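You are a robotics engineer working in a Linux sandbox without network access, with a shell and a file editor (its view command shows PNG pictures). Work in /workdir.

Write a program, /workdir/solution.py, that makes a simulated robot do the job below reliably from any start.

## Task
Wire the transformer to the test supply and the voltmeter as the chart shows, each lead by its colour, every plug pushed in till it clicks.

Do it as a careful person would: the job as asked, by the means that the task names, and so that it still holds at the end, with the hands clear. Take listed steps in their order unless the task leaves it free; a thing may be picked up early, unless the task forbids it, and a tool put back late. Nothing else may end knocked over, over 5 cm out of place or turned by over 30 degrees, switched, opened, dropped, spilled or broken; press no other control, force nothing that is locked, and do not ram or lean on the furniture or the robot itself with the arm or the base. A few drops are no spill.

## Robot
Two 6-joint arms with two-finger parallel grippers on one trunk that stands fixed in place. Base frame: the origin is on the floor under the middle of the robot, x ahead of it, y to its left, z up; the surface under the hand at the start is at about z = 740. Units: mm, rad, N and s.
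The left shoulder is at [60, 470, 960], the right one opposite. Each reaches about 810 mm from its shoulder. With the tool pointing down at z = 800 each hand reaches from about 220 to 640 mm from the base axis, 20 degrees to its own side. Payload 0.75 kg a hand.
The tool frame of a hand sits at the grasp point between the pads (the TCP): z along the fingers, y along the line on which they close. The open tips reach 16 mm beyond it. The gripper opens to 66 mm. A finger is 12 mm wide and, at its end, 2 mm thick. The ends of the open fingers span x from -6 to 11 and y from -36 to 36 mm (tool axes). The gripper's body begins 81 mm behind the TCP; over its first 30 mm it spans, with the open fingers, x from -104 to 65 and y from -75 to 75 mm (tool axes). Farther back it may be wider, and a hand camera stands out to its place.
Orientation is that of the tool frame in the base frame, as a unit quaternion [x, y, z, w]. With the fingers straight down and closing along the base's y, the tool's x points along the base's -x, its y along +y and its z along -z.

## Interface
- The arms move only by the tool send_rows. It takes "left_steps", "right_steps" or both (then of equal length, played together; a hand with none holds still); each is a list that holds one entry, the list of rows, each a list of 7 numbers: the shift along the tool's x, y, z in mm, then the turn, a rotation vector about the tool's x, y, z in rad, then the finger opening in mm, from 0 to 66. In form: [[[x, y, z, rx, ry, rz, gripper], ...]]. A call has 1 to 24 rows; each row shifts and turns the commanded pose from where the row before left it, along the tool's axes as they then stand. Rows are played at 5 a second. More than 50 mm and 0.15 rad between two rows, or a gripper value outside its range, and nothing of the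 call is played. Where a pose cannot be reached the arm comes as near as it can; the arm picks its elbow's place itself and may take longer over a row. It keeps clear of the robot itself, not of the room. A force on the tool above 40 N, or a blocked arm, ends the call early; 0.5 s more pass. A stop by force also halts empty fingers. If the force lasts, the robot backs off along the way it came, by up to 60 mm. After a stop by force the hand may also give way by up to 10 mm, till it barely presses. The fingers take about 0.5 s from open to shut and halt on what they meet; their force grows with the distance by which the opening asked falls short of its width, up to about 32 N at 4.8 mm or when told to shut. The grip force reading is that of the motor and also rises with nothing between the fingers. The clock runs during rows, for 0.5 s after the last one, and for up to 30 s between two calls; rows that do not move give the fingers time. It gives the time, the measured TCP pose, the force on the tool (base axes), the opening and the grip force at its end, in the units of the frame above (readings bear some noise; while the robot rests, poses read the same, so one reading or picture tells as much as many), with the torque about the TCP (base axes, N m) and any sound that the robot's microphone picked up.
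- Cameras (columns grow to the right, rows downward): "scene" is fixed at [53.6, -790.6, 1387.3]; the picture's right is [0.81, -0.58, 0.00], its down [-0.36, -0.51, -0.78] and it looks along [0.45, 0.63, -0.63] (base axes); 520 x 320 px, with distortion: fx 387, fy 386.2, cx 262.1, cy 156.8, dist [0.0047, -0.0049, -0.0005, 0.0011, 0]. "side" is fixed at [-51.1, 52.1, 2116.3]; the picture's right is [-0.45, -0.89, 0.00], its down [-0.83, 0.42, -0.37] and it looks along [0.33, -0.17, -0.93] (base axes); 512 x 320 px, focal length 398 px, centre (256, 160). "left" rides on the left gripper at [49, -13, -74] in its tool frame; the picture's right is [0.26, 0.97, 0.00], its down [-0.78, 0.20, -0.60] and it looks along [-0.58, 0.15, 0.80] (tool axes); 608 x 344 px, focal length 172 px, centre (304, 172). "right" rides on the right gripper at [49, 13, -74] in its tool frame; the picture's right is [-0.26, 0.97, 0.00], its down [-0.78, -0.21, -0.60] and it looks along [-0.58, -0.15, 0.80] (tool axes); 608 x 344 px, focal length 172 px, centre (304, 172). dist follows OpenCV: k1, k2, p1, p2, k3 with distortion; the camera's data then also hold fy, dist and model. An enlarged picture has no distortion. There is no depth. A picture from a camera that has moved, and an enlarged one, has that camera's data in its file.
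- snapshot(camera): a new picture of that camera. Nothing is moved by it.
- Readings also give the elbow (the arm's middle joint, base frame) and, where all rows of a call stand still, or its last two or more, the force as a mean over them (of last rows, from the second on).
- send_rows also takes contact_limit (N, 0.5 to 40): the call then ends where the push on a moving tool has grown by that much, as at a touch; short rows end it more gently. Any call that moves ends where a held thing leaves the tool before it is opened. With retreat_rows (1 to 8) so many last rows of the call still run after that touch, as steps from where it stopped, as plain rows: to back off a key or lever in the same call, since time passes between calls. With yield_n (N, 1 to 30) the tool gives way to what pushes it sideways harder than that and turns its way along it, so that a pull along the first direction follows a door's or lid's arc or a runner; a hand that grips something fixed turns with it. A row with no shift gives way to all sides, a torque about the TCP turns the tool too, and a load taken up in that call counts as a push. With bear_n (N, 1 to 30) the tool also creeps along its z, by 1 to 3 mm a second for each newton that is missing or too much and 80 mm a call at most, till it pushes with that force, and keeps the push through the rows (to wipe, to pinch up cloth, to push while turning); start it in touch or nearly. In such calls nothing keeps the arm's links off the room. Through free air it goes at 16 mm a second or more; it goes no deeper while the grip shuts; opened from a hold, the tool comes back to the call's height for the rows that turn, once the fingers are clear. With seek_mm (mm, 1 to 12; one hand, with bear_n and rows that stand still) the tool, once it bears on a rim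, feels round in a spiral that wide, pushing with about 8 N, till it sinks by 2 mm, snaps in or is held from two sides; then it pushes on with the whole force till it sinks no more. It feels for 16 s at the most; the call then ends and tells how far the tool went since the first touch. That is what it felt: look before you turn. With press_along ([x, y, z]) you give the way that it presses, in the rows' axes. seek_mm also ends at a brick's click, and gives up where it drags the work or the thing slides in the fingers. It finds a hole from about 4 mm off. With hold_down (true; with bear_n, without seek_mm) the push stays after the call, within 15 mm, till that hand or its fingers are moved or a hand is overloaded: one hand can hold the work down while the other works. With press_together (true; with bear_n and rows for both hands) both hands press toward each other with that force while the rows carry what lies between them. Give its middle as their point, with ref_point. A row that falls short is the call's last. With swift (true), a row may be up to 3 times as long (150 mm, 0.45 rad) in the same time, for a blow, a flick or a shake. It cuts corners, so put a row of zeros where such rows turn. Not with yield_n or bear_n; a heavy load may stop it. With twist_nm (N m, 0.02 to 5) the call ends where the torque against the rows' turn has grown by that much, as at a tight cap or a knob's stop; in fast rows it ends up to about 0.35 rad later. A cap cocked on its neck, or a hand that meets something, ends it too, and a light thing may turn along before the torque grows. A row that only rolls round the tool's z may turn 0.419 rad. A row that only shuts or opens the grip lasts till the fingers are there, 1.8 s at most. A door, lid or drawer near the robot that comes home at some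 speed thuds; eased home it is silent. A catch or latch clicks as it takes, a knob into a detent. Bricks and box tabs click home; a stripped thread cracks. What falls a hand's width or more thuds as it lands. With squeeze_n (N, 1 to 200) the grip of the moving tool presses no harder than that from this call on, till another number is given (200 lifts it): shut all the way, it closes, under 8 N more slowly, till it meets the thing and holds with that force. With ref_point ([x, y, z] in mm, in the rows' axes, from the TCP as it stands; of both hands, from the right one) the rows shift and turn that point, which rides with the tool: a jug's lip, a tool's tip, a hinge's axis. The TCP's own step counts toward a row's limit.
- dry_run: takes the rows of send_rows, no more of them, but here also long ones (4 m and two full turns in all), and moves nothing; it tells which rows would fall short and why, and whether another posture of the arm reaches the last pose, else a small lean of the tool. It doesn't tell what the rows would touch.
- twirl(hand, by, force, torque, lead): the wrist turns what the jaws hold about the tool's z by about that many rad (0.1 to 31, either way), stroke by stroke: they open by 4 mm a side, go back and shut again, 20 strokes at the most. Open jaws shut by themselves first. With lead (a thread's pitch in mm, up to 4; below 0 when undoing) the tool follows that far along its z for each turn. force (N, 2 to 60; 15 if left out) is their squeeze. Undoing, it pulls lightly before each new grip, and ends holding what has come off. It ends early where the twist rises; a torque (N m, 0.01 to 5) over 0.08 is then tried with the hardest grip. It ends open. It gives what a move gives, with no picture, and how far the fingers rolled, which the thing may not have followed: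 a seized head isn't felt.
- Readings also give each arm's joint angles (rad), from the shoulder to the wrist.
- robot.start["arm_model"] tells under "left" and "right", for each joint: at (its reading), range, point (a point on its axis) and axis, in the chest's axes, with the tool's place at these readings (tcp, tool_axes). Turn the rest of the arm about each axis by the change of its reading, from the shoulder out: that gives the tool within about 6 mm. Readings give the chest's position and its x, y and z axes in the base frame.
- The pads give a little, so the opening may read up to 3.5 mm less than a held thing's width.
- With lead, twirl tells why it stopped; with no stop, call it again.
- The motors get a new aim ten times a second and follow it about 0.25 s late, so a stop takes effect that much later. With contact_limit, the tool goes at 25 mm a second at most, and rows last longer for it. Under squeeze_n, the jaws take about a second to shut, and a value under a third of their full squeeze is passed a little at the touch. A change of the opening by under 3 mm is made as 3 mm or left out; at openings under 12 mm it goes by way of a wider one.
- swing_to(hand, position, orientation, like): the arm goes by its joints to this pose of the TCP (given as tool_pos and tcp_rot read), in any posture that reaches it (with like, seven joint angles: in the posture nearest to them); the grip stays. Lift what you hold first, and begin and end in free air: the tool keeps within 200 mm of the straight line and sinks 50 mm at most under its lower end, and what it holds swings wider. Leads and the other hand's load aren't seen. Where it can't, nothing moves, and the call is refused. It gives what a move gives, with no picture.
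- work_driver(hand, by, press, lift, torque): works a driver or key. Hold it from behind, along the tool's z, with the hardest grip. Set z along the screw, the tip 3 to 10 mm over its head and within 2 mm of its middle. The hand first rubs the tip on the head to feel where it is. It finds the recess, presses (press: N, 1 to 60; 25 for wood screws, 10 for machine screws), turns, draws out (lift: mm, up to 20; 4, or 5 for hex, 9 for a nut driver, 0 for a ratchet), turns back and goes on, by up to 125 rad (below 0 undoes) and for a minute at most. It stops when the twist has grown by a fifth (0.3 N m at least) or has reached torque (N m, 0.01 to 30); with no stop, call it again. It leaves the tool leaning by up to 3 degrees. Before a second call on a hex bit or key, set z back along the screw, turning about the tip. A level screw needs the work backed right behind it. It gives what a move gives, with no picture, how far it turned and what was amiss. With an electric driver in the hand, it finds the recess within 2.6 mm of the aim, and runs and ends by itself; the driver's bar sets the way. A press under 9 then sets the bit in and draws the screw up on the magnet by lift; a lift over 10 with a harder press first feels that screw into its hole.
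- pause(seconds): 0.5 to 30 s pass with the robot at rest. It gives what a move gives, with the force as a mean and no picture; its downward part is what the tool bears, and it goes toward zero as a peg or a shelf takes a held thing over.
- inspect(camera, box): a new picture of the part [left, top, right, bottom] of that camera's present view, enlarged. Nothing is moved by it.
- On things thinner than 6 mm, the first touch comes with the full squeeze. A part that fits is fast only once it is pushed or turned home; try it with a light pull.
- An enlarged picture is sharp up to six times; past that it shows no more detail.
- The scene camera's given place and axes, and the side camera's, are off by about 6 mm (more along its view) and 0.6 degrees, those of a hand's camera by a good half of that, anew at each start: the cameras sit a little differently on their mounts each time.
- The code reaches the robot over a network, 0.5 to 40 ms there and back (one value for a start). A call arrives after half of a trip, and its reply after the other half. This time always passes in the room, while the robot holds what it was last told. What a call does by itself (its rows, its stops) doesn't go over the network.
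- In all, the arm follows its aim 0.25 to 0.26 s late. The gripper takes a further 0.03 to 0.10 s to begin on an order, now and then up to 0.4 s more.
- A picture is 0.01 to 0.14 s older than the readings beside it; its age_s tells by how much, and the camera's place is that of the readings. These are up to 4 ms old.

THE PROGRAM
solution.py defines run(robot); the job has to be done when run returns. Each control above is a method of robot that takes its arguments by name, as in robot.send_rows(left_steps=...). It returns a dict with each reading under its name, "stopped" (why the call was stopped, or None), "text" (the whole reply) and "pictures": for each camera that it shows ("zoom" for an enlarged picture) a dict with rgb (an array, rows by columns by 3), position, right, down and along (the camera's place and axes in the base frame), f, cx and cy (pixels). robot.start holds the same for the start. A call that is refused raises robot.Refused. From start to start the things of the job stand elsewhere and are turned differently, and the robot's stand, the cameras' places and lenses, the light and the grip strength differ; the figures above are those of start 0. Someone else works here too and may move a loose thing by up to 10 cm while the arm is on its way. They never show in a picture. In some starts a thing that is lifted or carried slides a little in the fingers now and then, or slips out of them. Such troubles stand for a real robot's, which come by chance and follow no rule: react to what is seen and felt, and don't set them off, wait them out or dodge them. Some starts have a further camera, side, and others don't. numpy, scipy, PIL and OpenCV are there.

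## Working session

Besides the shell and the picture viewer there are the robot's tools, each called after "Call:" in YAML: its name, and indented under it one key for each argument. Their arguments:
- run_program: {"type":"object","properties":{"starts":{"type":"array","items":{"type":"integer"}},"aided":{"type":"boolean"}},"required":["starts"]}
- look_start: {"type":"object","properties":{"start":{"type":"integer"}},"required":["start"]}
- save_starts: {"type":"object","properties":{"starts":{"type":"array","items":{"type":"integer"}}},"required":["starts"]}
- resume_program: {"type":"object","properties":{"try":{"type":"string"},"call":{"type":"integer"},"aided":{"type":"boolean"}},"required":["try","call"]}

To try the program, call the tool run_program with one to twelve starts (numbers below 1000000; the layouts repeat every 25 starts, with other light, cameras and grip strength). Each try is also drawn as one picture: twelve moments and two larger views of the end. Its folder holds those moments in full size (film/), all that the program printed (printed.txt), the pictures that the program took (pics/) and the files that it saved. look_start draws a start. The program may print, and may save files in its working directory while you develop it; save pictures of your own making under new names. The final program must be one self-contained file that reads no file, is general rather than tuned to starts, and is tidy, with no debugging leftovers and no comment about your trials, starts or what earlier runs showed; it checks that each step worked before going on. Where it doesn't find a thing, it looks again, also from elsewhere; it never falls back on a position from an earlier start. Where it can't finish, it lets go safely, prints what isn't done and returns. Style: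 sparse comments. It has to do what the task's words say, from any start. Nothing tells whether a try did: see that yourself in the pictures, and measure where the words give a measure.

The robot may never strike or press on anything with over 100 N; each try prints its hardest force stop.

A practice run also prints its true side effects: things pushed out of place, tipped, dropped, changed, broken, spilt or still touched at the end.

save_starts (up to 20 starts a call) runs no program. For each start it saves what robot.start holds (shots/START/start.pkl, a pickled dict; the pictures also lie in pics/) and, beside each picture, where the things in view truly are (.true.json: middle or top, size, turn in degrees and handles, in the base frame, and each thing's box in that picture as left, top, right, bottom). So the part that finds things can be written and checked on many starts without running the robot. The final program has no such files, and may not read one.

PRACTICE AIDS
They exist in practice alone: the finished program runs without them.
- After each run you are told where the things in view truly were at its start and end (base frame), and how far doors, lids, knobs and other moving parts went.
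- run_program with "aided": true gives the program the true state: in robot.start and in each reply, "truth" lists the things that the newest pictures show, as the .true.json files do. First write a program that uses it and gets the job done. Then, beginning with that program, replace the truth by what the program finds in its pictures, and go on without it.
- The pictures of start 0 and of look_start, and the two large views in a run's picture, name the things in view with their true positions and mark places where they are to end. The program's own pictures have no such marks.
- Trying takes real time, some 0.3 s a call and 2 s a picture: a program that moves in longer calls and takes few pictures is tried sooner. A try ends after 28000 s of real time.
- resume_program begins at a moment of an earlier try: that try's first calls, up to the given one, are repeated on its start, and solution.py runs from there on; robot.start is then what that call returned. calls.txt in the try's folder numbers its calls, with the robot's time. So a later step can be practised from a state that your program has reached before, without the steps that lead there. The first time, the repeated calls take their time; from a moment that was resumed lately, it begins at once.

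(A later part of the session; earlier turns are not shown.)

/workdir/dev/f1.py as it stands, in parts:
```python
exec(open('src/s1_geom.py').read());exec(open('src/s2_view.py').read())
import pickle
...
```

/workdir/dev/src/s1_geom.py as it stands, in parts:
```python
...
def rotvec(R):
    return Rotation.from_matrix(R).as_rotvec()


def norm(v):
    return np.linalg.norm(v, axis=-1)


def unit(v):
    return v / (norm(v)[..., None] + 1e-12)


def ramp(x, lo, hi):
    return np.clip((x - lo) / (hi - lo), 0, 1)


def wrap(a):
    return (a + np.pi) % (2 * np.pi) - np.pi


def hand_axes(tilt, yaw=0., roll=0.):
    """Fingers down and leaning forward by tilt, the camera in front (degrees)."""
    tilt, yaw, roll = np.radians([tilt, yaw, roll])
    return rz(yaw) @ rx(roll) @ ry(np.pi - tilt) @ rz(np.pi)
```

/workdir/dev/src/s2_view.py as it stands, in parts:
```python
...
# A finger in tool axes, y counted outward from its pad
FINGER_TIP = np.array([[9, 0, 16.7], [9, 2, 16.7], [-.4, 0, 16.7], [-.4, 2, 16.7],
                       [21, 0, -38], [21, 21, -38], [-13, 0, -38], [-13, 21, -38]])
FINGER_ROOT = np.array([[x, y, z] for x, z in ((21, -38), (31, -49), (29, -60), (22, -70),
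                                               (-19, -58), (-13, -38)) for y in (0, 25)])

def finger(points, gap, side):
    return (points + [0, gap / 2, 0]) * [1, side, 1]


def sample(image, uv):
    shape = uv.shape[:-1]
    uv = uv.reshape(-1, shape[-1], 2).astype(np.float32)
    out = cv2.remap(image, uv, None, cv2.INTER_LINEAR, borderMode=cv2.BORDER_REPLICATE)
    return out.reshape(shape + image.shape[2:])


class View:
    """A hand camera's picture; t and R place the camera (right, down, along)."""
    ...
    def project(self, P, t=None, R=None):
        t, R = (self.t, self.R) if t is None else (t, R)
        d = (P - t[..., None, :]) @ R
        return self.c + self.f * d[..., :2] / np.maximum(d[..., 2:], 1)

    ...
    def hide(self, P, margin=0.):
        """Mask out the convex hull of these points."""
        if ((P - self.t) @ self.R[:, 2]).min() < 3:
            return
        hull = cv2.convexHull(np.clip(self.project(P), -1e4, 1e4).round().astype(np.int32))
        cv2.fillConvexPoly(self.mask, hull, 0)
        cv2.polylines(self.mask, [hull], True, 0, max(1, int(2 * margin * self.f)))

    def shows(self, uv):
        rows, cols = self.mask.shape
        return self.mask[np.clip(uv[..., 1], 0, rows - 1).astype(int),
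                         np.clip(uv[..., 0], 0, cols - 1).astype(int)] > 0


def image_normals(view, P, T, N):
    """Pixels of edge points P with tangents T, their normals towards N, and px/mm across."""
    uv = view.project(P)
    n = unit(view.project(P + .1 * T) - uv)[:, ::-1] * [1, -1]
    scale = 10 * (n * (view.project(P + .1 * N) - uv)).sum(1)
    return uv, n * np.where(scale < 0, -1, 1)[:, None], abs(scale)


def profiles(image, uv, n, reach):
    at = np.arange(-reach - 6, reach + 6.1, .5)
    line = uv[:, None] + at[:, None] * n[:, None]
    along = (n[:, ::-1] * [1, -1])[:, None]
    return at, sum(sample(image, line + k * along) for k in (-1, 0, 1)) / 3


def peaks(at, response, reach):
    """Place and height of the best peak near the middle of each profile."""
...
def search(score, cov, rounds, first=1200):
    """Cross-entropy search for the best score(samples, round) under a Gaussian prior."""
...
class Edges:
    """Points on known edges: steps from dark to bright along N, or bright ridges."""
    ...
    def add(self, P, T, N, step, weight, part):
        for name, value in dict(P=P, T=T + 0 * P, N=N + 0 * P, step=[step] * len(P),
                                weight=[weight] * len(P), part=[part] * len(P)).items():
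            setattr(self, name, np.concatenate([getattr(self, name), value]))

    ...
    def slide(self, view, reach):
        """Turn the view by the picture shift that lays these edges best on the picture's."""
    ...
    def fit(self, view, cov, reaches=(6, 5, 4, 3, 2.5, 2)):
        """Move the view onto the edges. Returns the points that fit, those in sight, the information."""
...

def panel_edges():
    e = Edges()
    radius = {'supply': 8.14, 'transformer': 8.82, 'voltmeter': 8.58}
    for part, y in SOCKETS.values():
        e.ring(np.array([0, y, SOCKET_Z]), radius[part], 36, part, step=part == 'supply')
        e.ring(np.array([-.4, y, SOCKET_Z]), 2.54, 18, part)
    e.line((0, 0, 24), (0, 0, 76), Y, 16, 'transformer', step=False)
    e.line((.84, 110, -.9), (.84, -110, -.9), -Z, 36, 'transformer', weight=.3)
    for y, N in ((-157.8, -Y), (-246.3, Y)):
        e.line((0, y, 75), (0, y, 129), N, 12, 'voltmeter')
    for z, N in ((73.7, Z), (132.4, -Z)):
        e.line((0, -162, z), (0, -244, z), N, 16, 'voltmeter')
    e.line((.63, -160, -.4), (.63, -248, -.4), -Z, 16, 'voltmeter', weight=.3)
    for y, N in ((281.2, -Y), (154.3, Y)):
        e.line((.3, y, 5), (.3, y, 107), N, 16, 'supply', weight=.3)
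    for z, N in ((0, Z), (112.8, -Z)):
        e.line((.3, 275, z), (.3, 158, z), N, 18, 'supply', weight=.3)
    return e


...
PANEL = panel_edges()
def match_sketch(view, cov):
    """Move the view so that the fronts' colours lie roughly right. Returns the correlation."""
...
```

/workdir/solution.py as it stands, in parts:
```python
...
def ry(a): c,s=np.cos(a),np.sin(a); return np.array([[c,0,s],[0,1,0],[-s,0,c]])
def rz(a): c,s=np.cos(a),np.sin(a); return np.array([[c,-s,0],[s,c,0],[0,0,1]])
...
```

View /workdir/v/m.png

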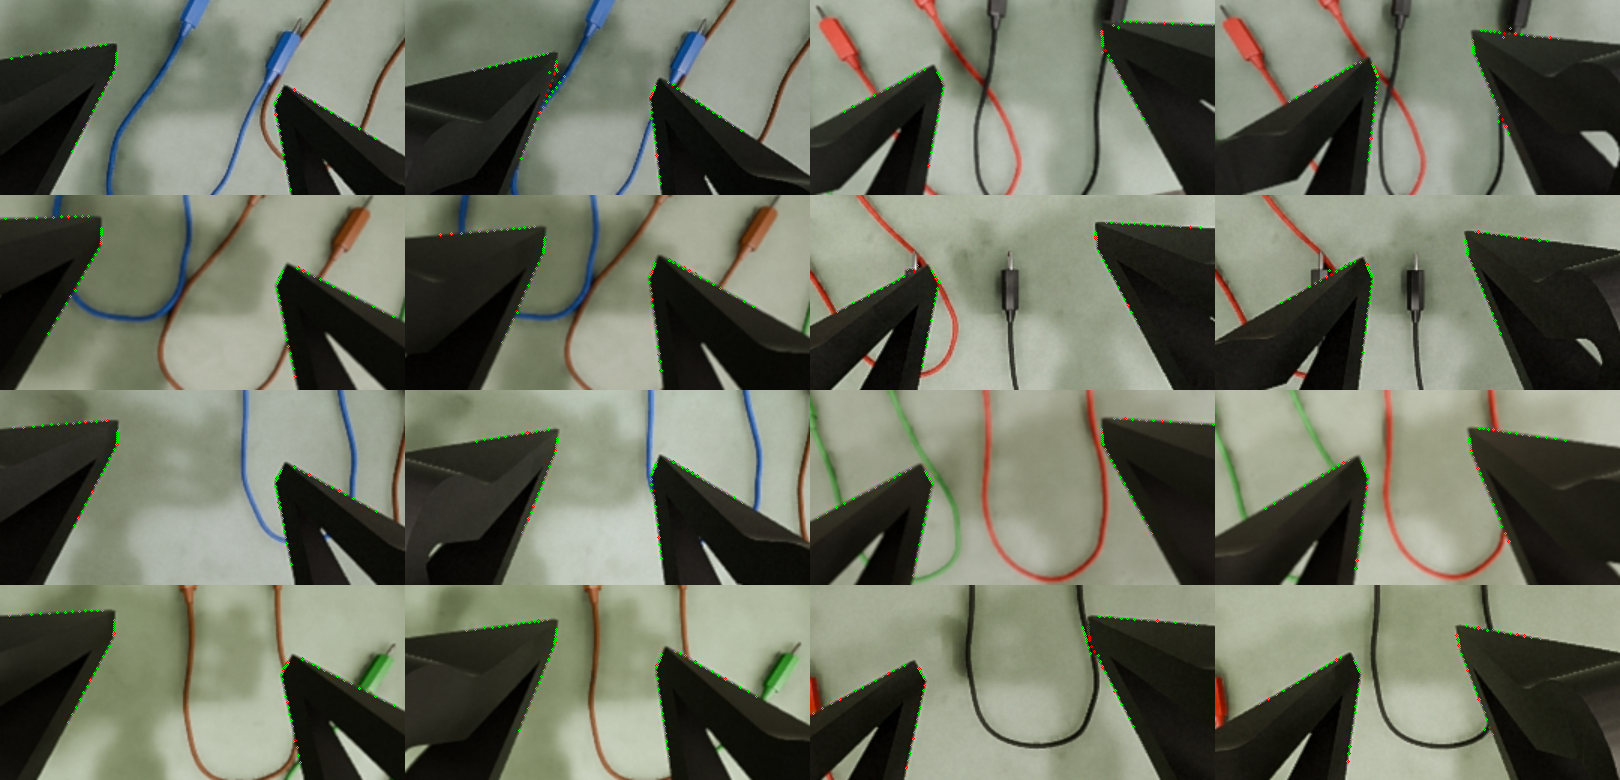

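```bash
cd /workdir/dev/src; python - <<'E'
s=open('s2_view.py').read()
s=s.replace("""FINGER_TIP = np.array([[9, 0, 16.7], [9, 2, 16.7], [-.4, 0, 16.7], [-.4, 2, 16.7],
                       [21, 0, -38], [21, 21, -38], [-13, 0, -38], [-13, 21, -38]])""",
"""FINGER_TIP = np.array([[8.5, 0, 16], [8.5, 2.7, 16], [-1, 0, 16], [-1, 2.7, 16],
                       [20, 0, -38], [20, 24, -38], [-20, 0, -38], [-20, 24, -38]])""")
s=s.replace("""(-19, -58), (-13, -38)) for y in (0, 25)])""","""(-24, -58), (-20, -38)) for y in (0, 26)])""")
s=s.replace('''def panel_edges():''','''def finger_edges(gap):
    e = Edges()
    for side in (-1, 1):
        for a, b, N, count in (((8.73, 3.14, 15), (15.9, 16.93, -19), X, 14),
                               ((-1.18, .13, 15), (-13.27, 3.47, -19), -X, 14),
                               ((5.7, .12, 16.15), (-.8, .1, 16), Z, 8)):
            e.line(*finger(np.array([a, b]), gap, side), N, count)
    return e


def panel_edges():''')
open('s2_view.py','w').write(s)
E
cat > s3_plug.py <<'E'

# ---------------------------------------------------------------- plugs

HUES = {'red': -10, 'brown': -37, 'green': -133, 'blue': 120}


def table_colour(view):
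    v, u = np.mgrid[4:view.mask.shape[0]:8, 4:view.mask.shape[1]:8]
    uv = np.c_[u.ravel(), v.ravel()]
    d = np.c_[(uv - view.c) / view.f, np.ones(len(uv))] @ view.R.T
    P = view.t - d * view.t[2] / np.minimum(d[:, 2:], -1e-3)
    rgb = view.rgb[uv[:, 1], uv[:, 0]]
    ok = (view.shows(uv) & (P[:, 0] > -300) & (P[:, 0] < -3) & (abs(P[:, 1]) < 550)
          & (rgb.min(1) > .65 * rgb.max(1)) & (rgb.max(1) > 60))
    if ok.sum() < 30:
        return np.array([150., 158., 137.])
    level = rgb[ok].mean(1)
    return np.median(rgb[ok] / level[:, None], 0) * np.percentile(level, 60)


def likeness(rgb, colour):
    """How much each pixel, given relative to the table's colour, looks like this lead."""
    top = rgb.max(-1)
    a, b = ((rgb[..., k] - rgb[..., 1]) / (top + .1) for k in (0, 2))
    chroma = np.hypot(a, b)
    if colour == 'black':
        tint = ramp(a + .4 * b, .0, .06)
        return ramp(chroma, .27, .17) * ramp(top - .35 * tint, .62, .3)
    off = np.degrees(wrap(np.arctan2(b, a) - np.radians(HUES[colour])))
    if colour == 'red':
        return ramp(chroma, .12, .28) * ramp(off, -15, -9) * ramp(off, 40, 25)
    if colour == 'brown':
        return ramp(chroma, .12, .25) * ramp(off, 18, 12) * ramp(off, -35, -22)
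    return ramp(chroma, .12, .28) * ramp(abs(off), 26, 16)


class Plug:
    """A plug's pose: p is the middle of the body's front, A's first column the pin's way."""

    def __init__(self, colour, p, A, score=0.):
        self.colour, self.p, self.A, self.score = colour, p, A, score

    @property
    def axis(self):
        return self.A[:, 0]

    @property
    def yaw(self):
        return np.degrees(np.arctan2(self.axis[1], self.axis[0]))

    def at(self, s):
        return self.p + np.multiply.outer(s, self.axis)

    def into(self, p, R):
        return Plug(self.colour, R.T @ (self.p - p), R.T @ self.A, self.score)

    def out_of(self, p, R):
        return Plug(self.colour, R @ self.p + p, R @ self.A, self.score)

    def moved(self, x):
        """Turned and shifted in its own axes, about the middle of the body."""
        A = self.A @ rot(x[:3])
        return Plug(self.colour, self.at(-BODY / 2) + self.A @ x[3:] + BODY / 2 * A[:, 0], A, self.score)

    def hull(self, radius=7.5):
        return np.array([self.p + self.A @ [s, radius * np.cos(a), radius * np.sin(a)]
                         for s in (1, -BODY - CONE) for a in np.arange(8) * np.pi / 4])


def plug_pattern():
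    """Points (along, across) on and beside a plug, with weights for its colour."""
    body = np.linspace(-BODY + 2.5, -2.5, 7)
    groups = (([(s, w) for s in body for w in (-4, -1.5, 1.5, 4)], .8),
              ([(-BODY - s, 0) for s in (2, 5, 8, 11)], .2),
              ([(s, w) for s in body for w in (-8.5, 8.5)], -.5),
              ([(s, w) for s in (2.5, 5) for w in (-4.5, 4.5)], -.3),
              ([(s, 0) for s in (4, 7, 10)], -.1),
              ([(-BODY - s, w) for s in (3, 6) for w in (-6.5, 6.5)], -.2))
    return (np.array([p for points, _ in groups for p in points]),
            np.array([w / len(points) for points, w in groups for _ in points]))


PATTERN, PATTERN_WEIGHT = plug_pattern()
MAP_X, MAP_Y, MAP_STEP = -380., -620., 1.5
MAP_POINTS = np.stack(np.meshgrid(MAP_X + MAP_STEP * np.arange(400), MAP_Y + MAP_STEP * np.arange(827),
                                  [FLAT], indexing='ij'), -1)[:, :, 0].astype(np.float32)


def top_view(view):
    """The picture laid out on the table, in units of the table's colour, and its px/mm there."""
    uv = view.project(MAP_POINTS, view.t.astype(np.float32), view.R.astype(np.float32))
    ray = MAP_POINTS - view.t
    depth = np.maximum(ray @ view.R[:, 2], 1)
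    detail = view.f / depth * view.t[2] / norm(ray) * view.shows(uv)
    return sample(view.rgb, uv) / table_colour(view).astype(np.float32), detail


def lying_plugs(rgb, known, colour, least=.42):
    """Plugs of one colour in a top view, the best first."""
    rows, cols = np.nonzero(known)
    if not len(rows):
        return []
    window = np.s_[rows.min():rows.max() + 1, cols.min():cols.max() + 1]
    like = np.where(known, likeness(rgb, colour), .35)[window].astype(np.float32)
    best, way = np.zeros_like(like), np.zeros_like(like)
    for yaw in np.radians(np.arange(0, 360, 10)):
        kernel = np.zeros((41, 41), np.float32)
        at = ((PATTERN + [BODY / 2, 0]) @ rz(yaw)[:2, :2].T / MAP_STEP + 20).round().astype(int)
        np.add.at(kernel, tuple(at.T), PATTERN_WEIGHT)
        value = cv2.filter2D(like, -1, kernel)
        way[value > best] = yaw
        best = np.maximum(best, value)
    best *= known[window]
    plugs = []
    while best.max() > least and len(plugs) < 5:
        i, j = np.unravel_index(best.argmax(), best.shape)
        A = rz(way[i, j])
        plugs.append(Plug(colour, MAP_POINTS[window][i, j] + BODY / 2 * A[:, 0], A, float(best[i, j])))
        cv2.circle(best, (int(j), int(i)), 7, 0, -1)
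        ends = [(int(j + s * A[1, 0]), int(i + s * A[0, 0])) for s in (-16, 12)]
        cv2.line(best, *ends, 0, 9)
    return plugs


def plug_outline(plug, eye):
    """Edge points in the plug's axes as seen from eye: places, tangents, outward ways, kinds."""
    eye = plug.A.T @ (eye - plug.p)
    a = (np.arange(8) + .5) * np.pi / 4
    corner = FLAT / np.cos(np.pi / 8) * np.c_[0 * a, np.cos(a), np.sin(a)]
    face = np.c_[0 * a, np.cos(a - np.pi / 8), np.sin(a - np.pi / 8)]
    lit = face @ eye > FLAT
    across = unit(np.cross(X, eye))
    e = Edges()
    for k in range(8):
        c, d = corner[k], corner[k - 1]
        if lit[k] != lit[(k + 1) % 8]:
            e.line(c - 1.5 * X, c - (BODY - 1.5) * X, c, 20, 'rim')
        elif lit[k] and min(unit(eye) @ face[k], unit(eye) @ face[(k + 1) % 8]) > .35:
            e.line(c - 1.5 * X, c - (BODY - 1.5) * X, across, 10, 'facet', weight=.5)
        for s, way, cover in ((0, 1, 2.8), (-BODY, -1, 4.8)):
            if lit[k] != (way * (eye[0] - s) > 0):
                for u in (.2, .4, .6, .8):
                    P = d + u * (c - d) + s * X
                    if abs(P @ across) > cover:
                        e.add(P[None], unit(c - d), way * X, True, 1.5, 'rim')
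    for side in (-1, 1):
        w = side * across
        e.line(4 * X + 2 * w, (PIN - 4) * X + 2 * w, w, 8, 'pin', weight=.5)
    e.line(PIN * X - .5 * across, PIN * X + .5 * across, X, 3, 'pin')
    return e


def fit_plug(view, plug, sigma):
    """The plug's pose that fits the picture, near the given one. sigma: degrees, mm in its axes."""
    sigma = np.r_[np.radians(sigma[:3]), sigma[3:]]
    rgb = view.rgb / table_colour(view).astype(np.float32)
    like = likeness(cv2.GaussianBlur(rgb, (0, 0), .8), plug.colour).astype(np.float32)
    like[view.mask == 0] = .4
    scale = view.f / ((plug.at(-BODY / 2) - view.t) @ view.R[:, 2])

    def score(xs, k):
        axis = rot(xs[:, :3])[:, :, 0] @ plug.A.T
        middle = plug.at(-BODY / 2) + xs[:, 3:] @ plug.A.T
        across = unit(np.cross(axis, view.t - middle))
        P = middle[:, None] + (PATTERN[:, :1] + BODY / 2) * axis[:, None] + PATTERN[:, 1:] * across[:, None]
        return sample(cv2.GaussianBlur(like, (0, 0), scale * max(1., 3 - .5 * k)), view.project(P)) @ PATTERN_WEIGHT

    x, value = search(score, np.diag(sigma ** 2), 7, 800)
    x[0] = 0
    steps = np.diag([1e-4] * 3 + [1e-2] * 3)
    for reach in (2., 1.5, 1., .7, .5, .4):
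        reach = max(2., np.round(2 * reach * scale) / 2)
        now = plug.moved(x)
        e = plug_outline(now, view.t)
        uv, n, _ = image_normals(view, now.p + e.P @ now.A.T, e.T @ now.A.T, e.N @ now.A.T)
        at, values = profiles(np.dstack([rgb, like]), uv, n, reach)
        slope = norm(gaussian_filter1d(values[..., :3], 2, 1, order=1))
        drop = ramp(-gaussian_filter1d(values[..., 3], 4, 1, order=1), 0, .05)
        rim = (e.part == 'rim')[:, None]
        d, height = peaks(at, slope * np.where(rim, .25 + .75 * drop, 1), reach)
        d += peaks(*rebase(at, slope, d), 1.)[0]
        found = uv + d[:, None] * n
        seen = view.shows(uv + 2 * n)
        ok = seen & (height > .012) & (abs(d) < reach)
        for _ in range(3):
            poses = [plug.moved(x + step) for step in np.r_[np.zeros((1, 6)), steps]]
            uvs = np.array([view.project(q.p + e.P @ q.A.T) for q in poses])
            r = ((found - uvs[0]) * n).sum(1)
            J = (((uvs[1:] - uvs[0]) * n).sum(-1) / steps.sum(1)[:, None]).T
            w = ok * e.weight / (1 + (2.5 * r / reach) ** 2) ** 2
            H = J.T @ (J * w[:, None]) + np.diag(sigma ** -2.)
            x += np.linalg.solve(H, J.T @ (w * r) - x / sigma ** 2)
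    fitted = plug.moved(x)
    fitted.score = float(value)
    fitted.fit = (ok & (abs(r) < 1.2))[rim[:, 0]].sum() / max(20, seen[rim[:, 0]].sum())
    fitted.debug = dict(found=found, uv=uvs[0], ok=ok, r=r, n=n, e=e, H=H, x=x, like=like)  # DEV
    return fitted


def rebase(at, response, centre):
    """Short pieces of the profiles round the given places."""
    near = np.arange(-7, 7.1, .5)
    return near, np.array([np.interp(c + near, at, line) for c, line in zip(centre, response)])

E
cat > s4_arm.py <<'E'

# ---------------------------------------------------------------- arms

UPPER_ARM, FOREARM, HAND = np.array([59.55, 0, 300]), 300., 199.7
LOW = np.array([-3.054, -1.815, .035, -3.054, -1.833, -3.054])
HIGH = np.array([3.054, 1.222, 3.107, 3.054, 2.199, 3.054])
# A joint's aim leads it by SAG, and by PLAY in the way that it moves.
SAG = np.array([0, -8, -3, 0, 0, 0]) * 1e-3
PLAY = np.array([3, 17, 9, 3, 4, 2]) * 1e-3
# Spread of: joint zeros, the bench's place, the camera's turn and shift on its mount
CAL_SIGMA = np.r_[np.radians([1.5, .7, .7, 3.5, 2, 3.5]), 50, 90, 4, np.radians([.35] * 3), 3, 3, 3]
POSE_SIGMA = np.r_[np.radians([.12] * 3), .4, .4, .4]


class Arm:
    def __init__(self, robot, side):
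        self.robot, self.side = robot, side
        self.sign = 1 if side == 'left' else -1
        start = robot.start
        self.shoulder = np.round(np.array(start['arm_model'][side]['point'][1]) + start['chest position'])
        self.q = np.zeros(6)
        self.way = np.zeros(6)
        self.read(start)
        self.way = np.zeros(6)
        self.aim, self.grip = self.q.copy(), 66.
        p, R = self.nominal(self.q)
        picture = start['pictures'][side]
        u, _, vt = np.linalg.svd(np.array([picture['right'], picture['down'], picture['along']]).T)
        self.mount = R.T @ (picture['position'] - p), R.T @ u @ vt
        self.lens = picture['f'], np.array([picture['cx'], picture['cy']])
        self.prior = np.zeros(15)
        self.prior[6:9] = -510, 0, -TABLE_Z
        self.cal, self.cov = self.prior.copy(), np.diag(CAL_SIGMA ** 2)
        self.mount_info, self.mount_seen = np.zeros((6, 6)), np.zeros(6)
        self.sightings = []

    # kinematics

    def nominal(self, q):
        R1 = rz(q[0]) @ ry(q[1])
        R2 = R1 @ ry(q[2])
        R = R2 @ rz(q[3]) @ ry(q[4]) @ rz(q[5])
        return self.shoulder + R1 @ UPPER_ARM + FOREARM * R2[:, 2] + HAND * R[:, 2], R

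    def jacobian(self, q):
        R1 = rz(q[0]) @ ry(q[1])
        R2 = R1 @ ry(q[2])
        R3 = R2 @ rz(q[3])
        elbow = self.shoulder + R1 @ UPPER_ARM
        wrist = elbow + FOREARM * R2[:, 2]
        z = (R3 @ ry(q[4]))[:, 2]
        axes = np.array([Z, R1[:, 1], R1[:, 1], R2[:, 2], R3[:, 1], z])
        points = np.array([self.shoulder, self.shoulder, elbow, wrist, wrist, wrist])
        return np.r_[np.cross(axes, wrist + HAND * z - points).T, axes.T]

    def pose(self, q=None, cal=None):
        """The tool in the bench frame."""
        q, cal = self.q if q is None else q, self.cal if cal is None else cal
        p, R = self.nominal(q + cal[:6])
        return p + cal[6:9], R

    def camera(self, q=None, cal=None):
        cal = self.cal if cal is None else cal
        p, R = self.pose(q, cal)
        return p + R @ (self.mount[0] + cal[12:]), R @ rot(cal[9:12]) @ self.mount[1]

    def solutions(self, p, R):
        """Joint readings, within their ranges or not, that put the tool at this bench pose."""
        w = p - self.cal[6:9] - HAND * R[:, 2] - self.shoulder
        upper, offset = norm(UPPER_ARM), np.arctan2(UPPER_ARM[0], UPPER_ARM[2])
        c = (w @ w - upper ** 2 - FOREARM ** 2) / (2 * upper * FOREARM)
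        if abs(c) > 1:
            return []
        waist, bend = np.arctan2(w[1], w[0]), np.arccos(c)
        lean = np.arctan2(np.hypot(w[0], w[1]), w[2]) - np.arctan2(FOREARM * np.sin(bend), upper + FOREARM * c)
        M = (rz(waist) @ ry(lean + bend)).T @ R
        pitch = np.arccos(np.clip(M[2, 2], -1, 1))
        return [wrap(np.array([waist, lean - offset, bend + offset, np.arctan2(s * M[1, 2], s * M[0, 2]), s * pitch,
                               np.arctan2(s * M[2, 1], -s * M[2, 0])]) - self.cal[:6]) for s in (1, -1)]

    def nearest(self, p, R, like=None):
        like = self.q if like is None else like
        return min(self.solutions(p, R), key=lambda q: abs(q - like).sum(), default=None)

    def with_wrist(self, p, q):
        """These wrist angles, and the first three joints changed to bring the tool to p."""
        q = q.copy()
        for _ in range(5):
            J = self.jacobian(q)[:3, :3]
            q[:3] += np.linalg.solve(J.T @ J + 100 * np.eye(3), J.T @ (p - self.pose(q)[0]))
        return q

    # readings and moves

    def read(self, reply):
        self.reply = reply
        get = lambda key: np.array(reply[f'{self.side}_{key}'])
        q = np.delete(get('joint angles'), 2) * self.mirror()
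        p, R = get('tool_pos'), Rotation.from_quat(get('tcp_rot')).as_matrix()
        weight = np.array([10] * 3 + [1200] * 3)
        p0, R0 = self.nominal(q)
        J = self.jacobian(q) * weight[:, None]
        q = q + np.linalg.solve(J.T @ J + 1e5 * np.eye(6), J.T @ (np.r_[p - p0, rotvec(R @ R0.T)] * weight))
        self.way = np.where(abs(q - self.q) > .0015, np.sign(q - self.q), self.way)
        self.q, self.gap, self.force = q, float(get('finger_gap')), get('force')

    def mirror(self):
        return np.array([-self.sign, 1, 1, -self.sign, 1, -self.sign])

    def play(self, aims, **options):
        """Send these joint aims as rows. Returns False where the arm was stopped."""
        for first in range(0, len(aims), 24):
            part, rows = aims[first:first + 24], []
            p0, R0 = self.nominal(self.aim)
            for aim in part:
                p, R = self.nominal(aim)
                rows.append([*map(float, R0.T @ (p - p0)), *map(float, rotvec(R0.T @ R)), float(self.grip)])
                p0, R0 = p, R
            self.read(self.robot.send_rows(**{self.side + '_steps': [rows]}, **options))
            if self.reply['stopped'] or 'as far as the arm can' in self.reply['text']:
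                self.aim = self.q.copy()
                return False
            self.aim = part[-1]
        return True

    def follow(self, path, speed=20., **options):
        """Move through these joint readings, leading each joint by its play."""
        path = np.array([self.q, *path])
        poses = [self.nominal(q) for q in path]
        cost = [max(norm(b[0] - a[0]) / speed, norm(rotvec(a[1].T @ b[1])) / .09, abs(dq).max() / .15, 1e-6)
                for a, b, dq in zip(poses, poses[1:], np.diff(path, axis=0))]
        total = np.r_[0, np.cumsum(cost)]
        n = int(np.ceil(total[-1]))
        marks = np.r_[(np.arange(n) + .5) / n, 1] * total[-1] if n > 1 else total[-1:]
        qs = np.array([np.interp(marks, total, column) for column in path.T]).T
        aims, lead, way, last = [], self.aim - self.q, self.way.copy(), self.q.copy()
        for q in qs:
            moves = abs(q - last) > .0012
            turned = moves & (np.sign(q - last) != way)
            way, last = np.where(turned, np.sign(q - last), way), np.where(moves, q, last)
            lead = np.where(turned | (abs(q - self.q) > .15), SAG + way * PLAY, lead)
            aims.append(q + lead)
        return self.play(self.spaced(aims), **options)

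    def spaced(self, aims):
        out = [self.aim]
        for aim in aims:
            (p0, R0), (p1, R1) = self.nominal(out[-1]), self.nominal(aim)
            n = int(max(norm(p1 - p0) / 45, norm(rotvec(R0.T @ R1)) / .135)) + 1
            out += list(np.linspace(out[-1], aim, n + 1)[1:])
        return out[1:]

    def swing(self, q):
        p, R = self.nominal(q)
        self.read(self.robot.swing_to(
            hand=self.side, position=p.tolist(), orientation=Rotation.from_matrix(R).as_quat().tolist(),
            like=np.insert(q * self.mirror(), 2, 0).tolist()))
        self.aim = q.copy()

    def travel(self, q, via=(), speed=20.):
        """Go to posture q, the tool on straight lines through the via points."""
        points = np.array([self.pose()[0], *via, self.pose(q)[0]])
        total = np.r_[0, np.cumsum(norm(np.diff(points, axis=0)) + 1e-3)]
        shares = np.union1d(np.linspace(0, 1, 17)[1:], total[1:] / total[-1])
        path = [self.with_wrist(np.array([np.interp(u * total[-1], total, c) for c in points.T]),
                                self.q + u * (q - self.q)) for u in shares]
        return self.follow(path[:-1] + [q], speed)

    def line(self, p, R=None, speed=15., **options):
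        """A straight move of the tool."""
        p0, R0 = self.pose()
        turn = np.zeros(3) if R is None else rotvec(R @ R0.T)
        n = int(max(norm(p - p0) / 12, norm(turn) / .08)) + 1
        path = [self.q]
        for u in np.arange(1, n + 1) / n:
            q = self.nearest(p0 + u * (p - p0), rot(u * turn) @ R0, path[-1])
            if q is None:
                return False
            path.append(q)
        return self.follow(path[1:], speed, **options)

    def fingers(self, opening):
        self.grip = opening
        return self.play([self.aim] * 3)

    # pictures and calibration

    def look(self, at=None, width=200):
        """A picture, enlarged round a bench point if one is given."""
        t, R = self.camera()
        if at is None:
            picture = self.robot.snapshot(camera=self.side)['pictures'][self.side]
        else:
            f, c = self.lens
            d = (at - t) @ R
            half = width / 2 * c / c[0]
            middle = np.clip(c + f * d[:2] / max(d[2], 1), half, 2 * c - half)
            box = [int(round(v)) for v in (*(middle - half), *(middle + half))]
            picture = self.robot.inspect(camera=self.side, box=box)['pictures']['zoom']
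        view = View(picture, t, R)
        view.open = view.mask.copy()
        p, R = self.pose()
        for side in (-1, 1):
            for piece in (FINGER_TIP, FINGER_ROOT):
                view.hide(p + finger(piece, self.gap, side) @ R.T, .004 if self.mount_info.any() else .05)
        view.hide(p + np.array([[x, y, -62] for x in (-14, 25) for y in (-150, 150)]) @ R.T)
        return view

    def check_fingers(self, view):
        """Find the camera's place on its mount from the open fingers' edges."""
        edges, pose, mask = finger_edges(self.gap), (view.t, view.R), view.mask
        view.t, view.R, view.mask = *self.mount, view.open
        edges.slide(view, 14)
        ok, seen, H = edges.fit(view, np.diag(CAL_SIGMA[9:] ** 2), (8, 6, 4, 3, 2))
        if ok.sum() > .8 * len(ok):
            x = np.r_[rotvec(view.R @ self.mount[1].T), view.t - self.mount[0]]
            self.mount_seen, self.mount_info = x, np.linalg.inv(
                np.linalg.inv(H + np.diag(CAL_SIGMA[9:] ** -2.) / 9) + np.diag([1e-6] * 3 + [.1] * 3))
            self.calibrate()
        (view.t, view.R), view.mask = pose, mask

    def camera_slopes(self, q):
        t, R = self.camera(q)
        steps = np.diag(CAL_SIGMA * 1e-3)
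        moved = [self.camera(q, self.cal + step) for step in steps]
        turns = rotvec(np.array([m[1] for m in moved]) @ R.T)
        return t, R, (np.c_[turns, np.array([m[0] for m in moved]) - t] / steps.sum(1)[:, None]).T

    def calibrate(self):
        for _ in range(3 if len(self.sightings) < 6 else 1):
            H = np.diag(CAL_SIGMA ** -2.)
            g = H @ (self.prior - self.cal)
            H[9:, 9:] += self.mount_info
            g[9:] += self.mount_info @ (self.mount_seen - self.cal[9:])
            for q, t_seen, R_seen, info in self.sightings:
                t, R, J = self.camera_slopes(q)
                r = np.r_[rotvec(R_seen @ R.T), t_seen - t]
                w = 1 / (1 + r @ info @ r / 25) if len(self.sightings) > 5 else 1
                H += w * J.T @ info @ J
                g += w * J.T @ info @ r
            self.cov = np.linalg.inv(H)
            self.cal = self.cal + self.cov @ g

    def sight_panels(self, view):
        """Fit the instruments' fronts in the view and learn from it. Returns whether they fit."""
        t, R, J = self.camera_slopes(self.q)
        cov = 2 * J @ self.cov @ J.T + np.diag(4 * POSE_SIGMA ** 2)
        doubt = np.sqrt(np.trace(cov[:3, :3]) + np.trace(cov[3:, 3:]) / (t[0] ** 2 + t[2] ** 2))
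        for attempt in range(4 if doubt > .04 else 1):
            view.t, view.R = t, R
            if doubt > .04 and match_sketch(view, cov) < .5:
                continue
            if doubt > .012:
                PANEL.slide(view, .035 * view.f)
            ok, seen, H = PANEL.fit(view, cov, (6, 5, 4, 3, 2.5, 2) if doubt > .012 else (4, 3, 2))
            view.fit = ok.sum(), seen.sum(), doubt  # DEV
            if ok.sum() > max(70, (.75 if doubt > .012 else .5) * seen.sum()):
                info = np.linalg.inv(np.linalg.inv(H + np.linalg.inv(cov) / 100) + np.diag(POSE_SIGMA ** 2))
                self.sightings.append((self.q.copy(), view.t, view.R, info))
                self.calibrate()
                return True
        view.t, view.R = t, R
        return False

E
cd ..; cat > devlib.py <<'E'
import pickle,time
np.set_printoptions(precision=2,suppress=True,linewidth=220)
class Logged:
    def __init__(s,robot):
        s.robot=robot;s.start=robot.start;s.Refused=robot.Refused;s.log=[('start',{},dict(robot.start))];s.truth=robot.start.get('truth')
    def __getattr__(s,name):
        def call(**kw):
            r=getattr(s.robot,name)(**kw);s.log.append((name,kw,dict(r)))
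            if r.get('truth'): s.truth=r['truth']
            if r.get('stopped'): print('  STOP',len(s.log)-1,r['stopped'][:200])
            elif 'as far as' in r.get('text',''): print('  SHORT',len(s.log)-1,r['text'][:300])
            return r
        return call
    def note(s,kind,**kw): s.log.append((kind,kw,None))
    def save(s): pickle.dump(s.log,open('log.pkl','wb'))
def run(robot):
    import traceback
    r=Logged(robot)
    try: main(r)
    except Exception: print(traceback.format_exc()[-1500:])
    r.save();print('\n'*3000)
E
cat > exp4.py <<'E'
def best_q(arm,p,R):
    c=[q for q in arm.solutions(p,R) if (q>LOW+.03).all() and (q<HIGH-.03).all() and arm.sign*(q[3]+q[5])>0]
    return min(c,key=lambda q:abs(q-arm.q).sum(),default=None)
def trav(arm,q,via=()):
    ok=arm.travel(q,via)
    e=arm.q-q
    print(' travel',ok,q,'err',(e*1000).round(),arm.pose()[0]-arm.pose(q)[0],arm.reply['time'])
    if abs(e).max()>.15 or not ok: arm.swing(q);print('  swing',((arm.q-q)*1000).round(),arm.reply['time'])
def main(robot):
    arms={s:Arm(robot,s) for s in('left','right')}
    T=[t for t in robot.start['truth'] if 'transformer' in t['name']][0]['centre'];o=np.array([T[0]-67,T[1],740.])
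    for a in arms.values():
        a.park=best_q(a,np.array([-220,a.sign*400,260.]),hand_axes(20,a.sign*10));a.swing(a.park);print(a.reply['time'],a.q)
    for a in arms.values():
        s=a.sign
        for k,(p,ang) in enumerate([((-190,120,260),(45,0,0)),((-170,60,200),(50,-25,-10)),((-160,220,170),(50,15,15)),((-120,120,130),(40,20,-15)),((-90,200,90),(35,0,10)),((-90,90,90),(35,-10,-20)),((-200,150,120),(55,0,10))]):
            q=best_q(a,np.array(p,float)*[1,s,1],hand_axes(ang[0],s*ang[1],s*ang[2]))
            if q is None: print('none',k);continue
            trav(a,q)
            v=a.look()
            if not a.mount_info.any(): a.check_fingers(v)
            pred=a.camera();ok=a.sight_panels(v);print(k,ok,getattr(v,'fit',0),'innov',v.t-pred[0],np.degrees(rotvec(v.R@pred[1].T)))
            robot.note('view',side=a.side,t=v.t,R=v.R,mask=v.mask,q=a.q,cal=a.cal)
            v=a.look(np.array([0,np.clip(a.pose()[0][1],-150,200),46]),300)
            pred=a.camera();ok=a.sight_panels(v);print(k,ok,getattr(v,'fit',0),'innov',v.t-pred[0],np.degrees(rotvec(v.R@pred[1].T)))
        print('cal',np.degrees(a.cal[:6]),a.cal[6:9]+o,np.degrees(a.cal[9:12]),a.cal[12:],a.mount_seen[3:])
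        for t in robot.start['truth']:
            c=np.array(t['centre'])-o
            if 'plug' not in t['name'] or s*c[1]<0 or c[0]>-40: continue
            yaw=t['yaw']+90;A=rz(np.radians(yaw));pl=Plug(t['name'].split()[0],c+10.5*A[:,0],A)
            for tilt,roll in((30,0),(25,10*s),(20,20*s)):
                q=best_q(a,pl.at(-30)+[0,0,45],hand_axes(tilt,yaw,roll))
                if q is not None and q[1]<1.05: break
            else: continue
            trav(a,q,[(a.pose()[0]+a.pose(q)[0])/2+[0,0,30]])
            v=a.look(pl.at(-12),150);robot.note('plug',side=a.side,t=v.t,R=v.R,mask=v.mask,colour=pl.colour,p=pl.p,A=pl.A)
        a.line(a.pose()[0]+[-20,0,80]);trav(a,a.park)
E
cat > build.sh <<'E'
#!/bin/bash
cd /workdir/dev; cat src/s*.py devlib.py $1 > ../solution.py; python -c "import ast;ast.parse(open('../solution.py').read())"
E
chmod +x build.sh; ./build.sh exp4.py
```

```text
(no output)
```

Call:
run_program:
  starts: [3,0]
  aided: true

```text
start 3: the program ran to its end; ended at 26 s after 22 calls; force stops 0; side effects: none; picture: runs/008_start3/film.png
truly, at the start (base frame, mm): brown lead middle [275.0, 200.0, 743.0]; brown plug middle [382.0, 232.0, 746.0], turned -92.0 degrees; brown plug middle [380.0, 160.0, 746.0], turned -92.0 degrees; blue lead middle [285.0, 336.0, 743.0]; blue plug middle [397.0, 344.0, 746.0], turned -105.0 degrees; blue plug middle [379.0, 274.0, 746.0], turned -105.0 degrees; green lead middle [332.0, 55.0, 743.0]; green plug middle [443.0, 72.0, 746.0], turned -100.0 degrees; green plug middle [431.0, 2.0, 746.0], turned -100.0 degrees; black lead middle [362.0, -200.0, 743.0]; black plug middle [472.0, -178.0, 746.0], turned -97.0 degrees; black plug middle [462.0, -249.0, 746.0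], turned -97.0 degrees; red lead middle [315.0, -75.0, 743.0]; red plug middle [423.0, -48.0, 746.0], turned -95.0 degrees; red plug middle [418.0, -120.0, 746.0], turned -95.0 degrees; rewound transformer middle [587.0, 50.0, 792.0], turned -90.0 degrees
truly, at the end (base frame, mm): brown lead middle [275.0, 200.0, 743.0]; brown plug middle [382.0, 232.0, 746.0], turned -92.0 degrees; brown plug middle [380.0, 160.0, 746.0], turned -92.0 degrees; blue lead middle [285.0, 336.0, 743.0]; blue plug middle [397.0, 344.0, 746.0], turned -105.0 degrees; blue plug middle [379.0, 274.0, 746.0], turned -105.0 degrees; green lead middle [332.0, 55.0, 743.0]; green plug middle [443.0, 72.0, 746.0], turned -100.0 degrees; green plug middle [431.0, 2.0, 746.0], turned -100.0 degrees; black lead middle [362.0, -200.0, 743.0]; black plug middle [472.0, -178.0, 746.0], turned -97.0 degrees; black plug middle [462.0, -249.0, 746.0], turned -97.0 degrees; red lead middle [315.0, -75.0, 743.0]; red plug middle [423.0, -48.0, 746.0], turned -95.0 degrees; red plug middle [418.0, -120.0, 746.0], turned -95.0 degrees; rewound transformer middle [587.0, 50.0, 792.0], turned -90.0 degrees

start 0: the program ran to its end; ended at 62 s after 56 calls; force stops 0; side effects: none; picture: runs/008_start0/film.png
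truly, at the start (base frame, mm): brown lead middle [295.0, 93.0, 744.0]; brown plug middle [407.0, 96.0, 747.0], turned -107.0 degrees; brown plug middle [386.0, 28.0, 746.0], turned -107.0 degrees; blue lead middle [329.0, 166.0, 744.0]; blue plug middle [403.0, 250.0, 746.0], turned -60.0 degrees; blue plug middle [439.0, 188.0, 746.0], turned -61.0 degrees; green lead middle [328.0, -96.0, 743.0]; green plug middle [428.0, -45.0, 746.0], turned -82.0 degrees; green plug middle [438.0, -116.0, 746.0], turned -82.0 degrees; black lead middle [246.0, -409.0, 743.0]; black plug middle [307.0, -315.0, 746.0], turned -52.0 degrees; black plug middle [351.0, -372.0, 746.0], turned -52.0 degrees; red lead middle [364.0, -274.0, 743.0]; red plug middle [471.0, -248.0, 746.0], turned -92.0 degrees; red plug middle [469.0, -320.0, 746.0], turned -92.0 degrees; rewound transformer middle [587.0, -100.0, 792.0], turned -90.0 degrees
truly, at the end (base frame, mm): brown lead middle [295.0, 93.0, 744.0]; brown plug middle [407.0, 96.0, 747.0], turned -107.0 degrees; brown plug middle [386.0, 28.0, 746.0], turned -107.0 degrees; blue lead middle [329.0, 166.0, 744.0]; blue plug middle [403.0, 250.0, 746.0], turned -60.0 degrees; blue plug middle [439.0, 188.0, 746.0], turned -61.0 degrees; green lead middle [328.0, -96.0, 743.0]; green plug middle [428.0, -45.0, 746.0], turned -82.0 degrees; green plug middle [438.0, -116.0, 746.0], turned -82.0 degrees; black lead middle [246.0, -409.0, 743.0]; black plug middle [307.0, -315.0, 746.0], turned -52.0 degrees; black plug middle [351.0, -372.0, 746.0], turned -52.0 degrees; red lead middle [364.0, -274.0, 743.0]; red plug middle [471.0, -248.0, 746.0], turned -92.0 degrees; red plug middle [469.0, -320.0, 746.0], turned -92.0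 degrees; rewound transformer middle [587.0, -100.0, 792.0], turned -90.0 degrees
```

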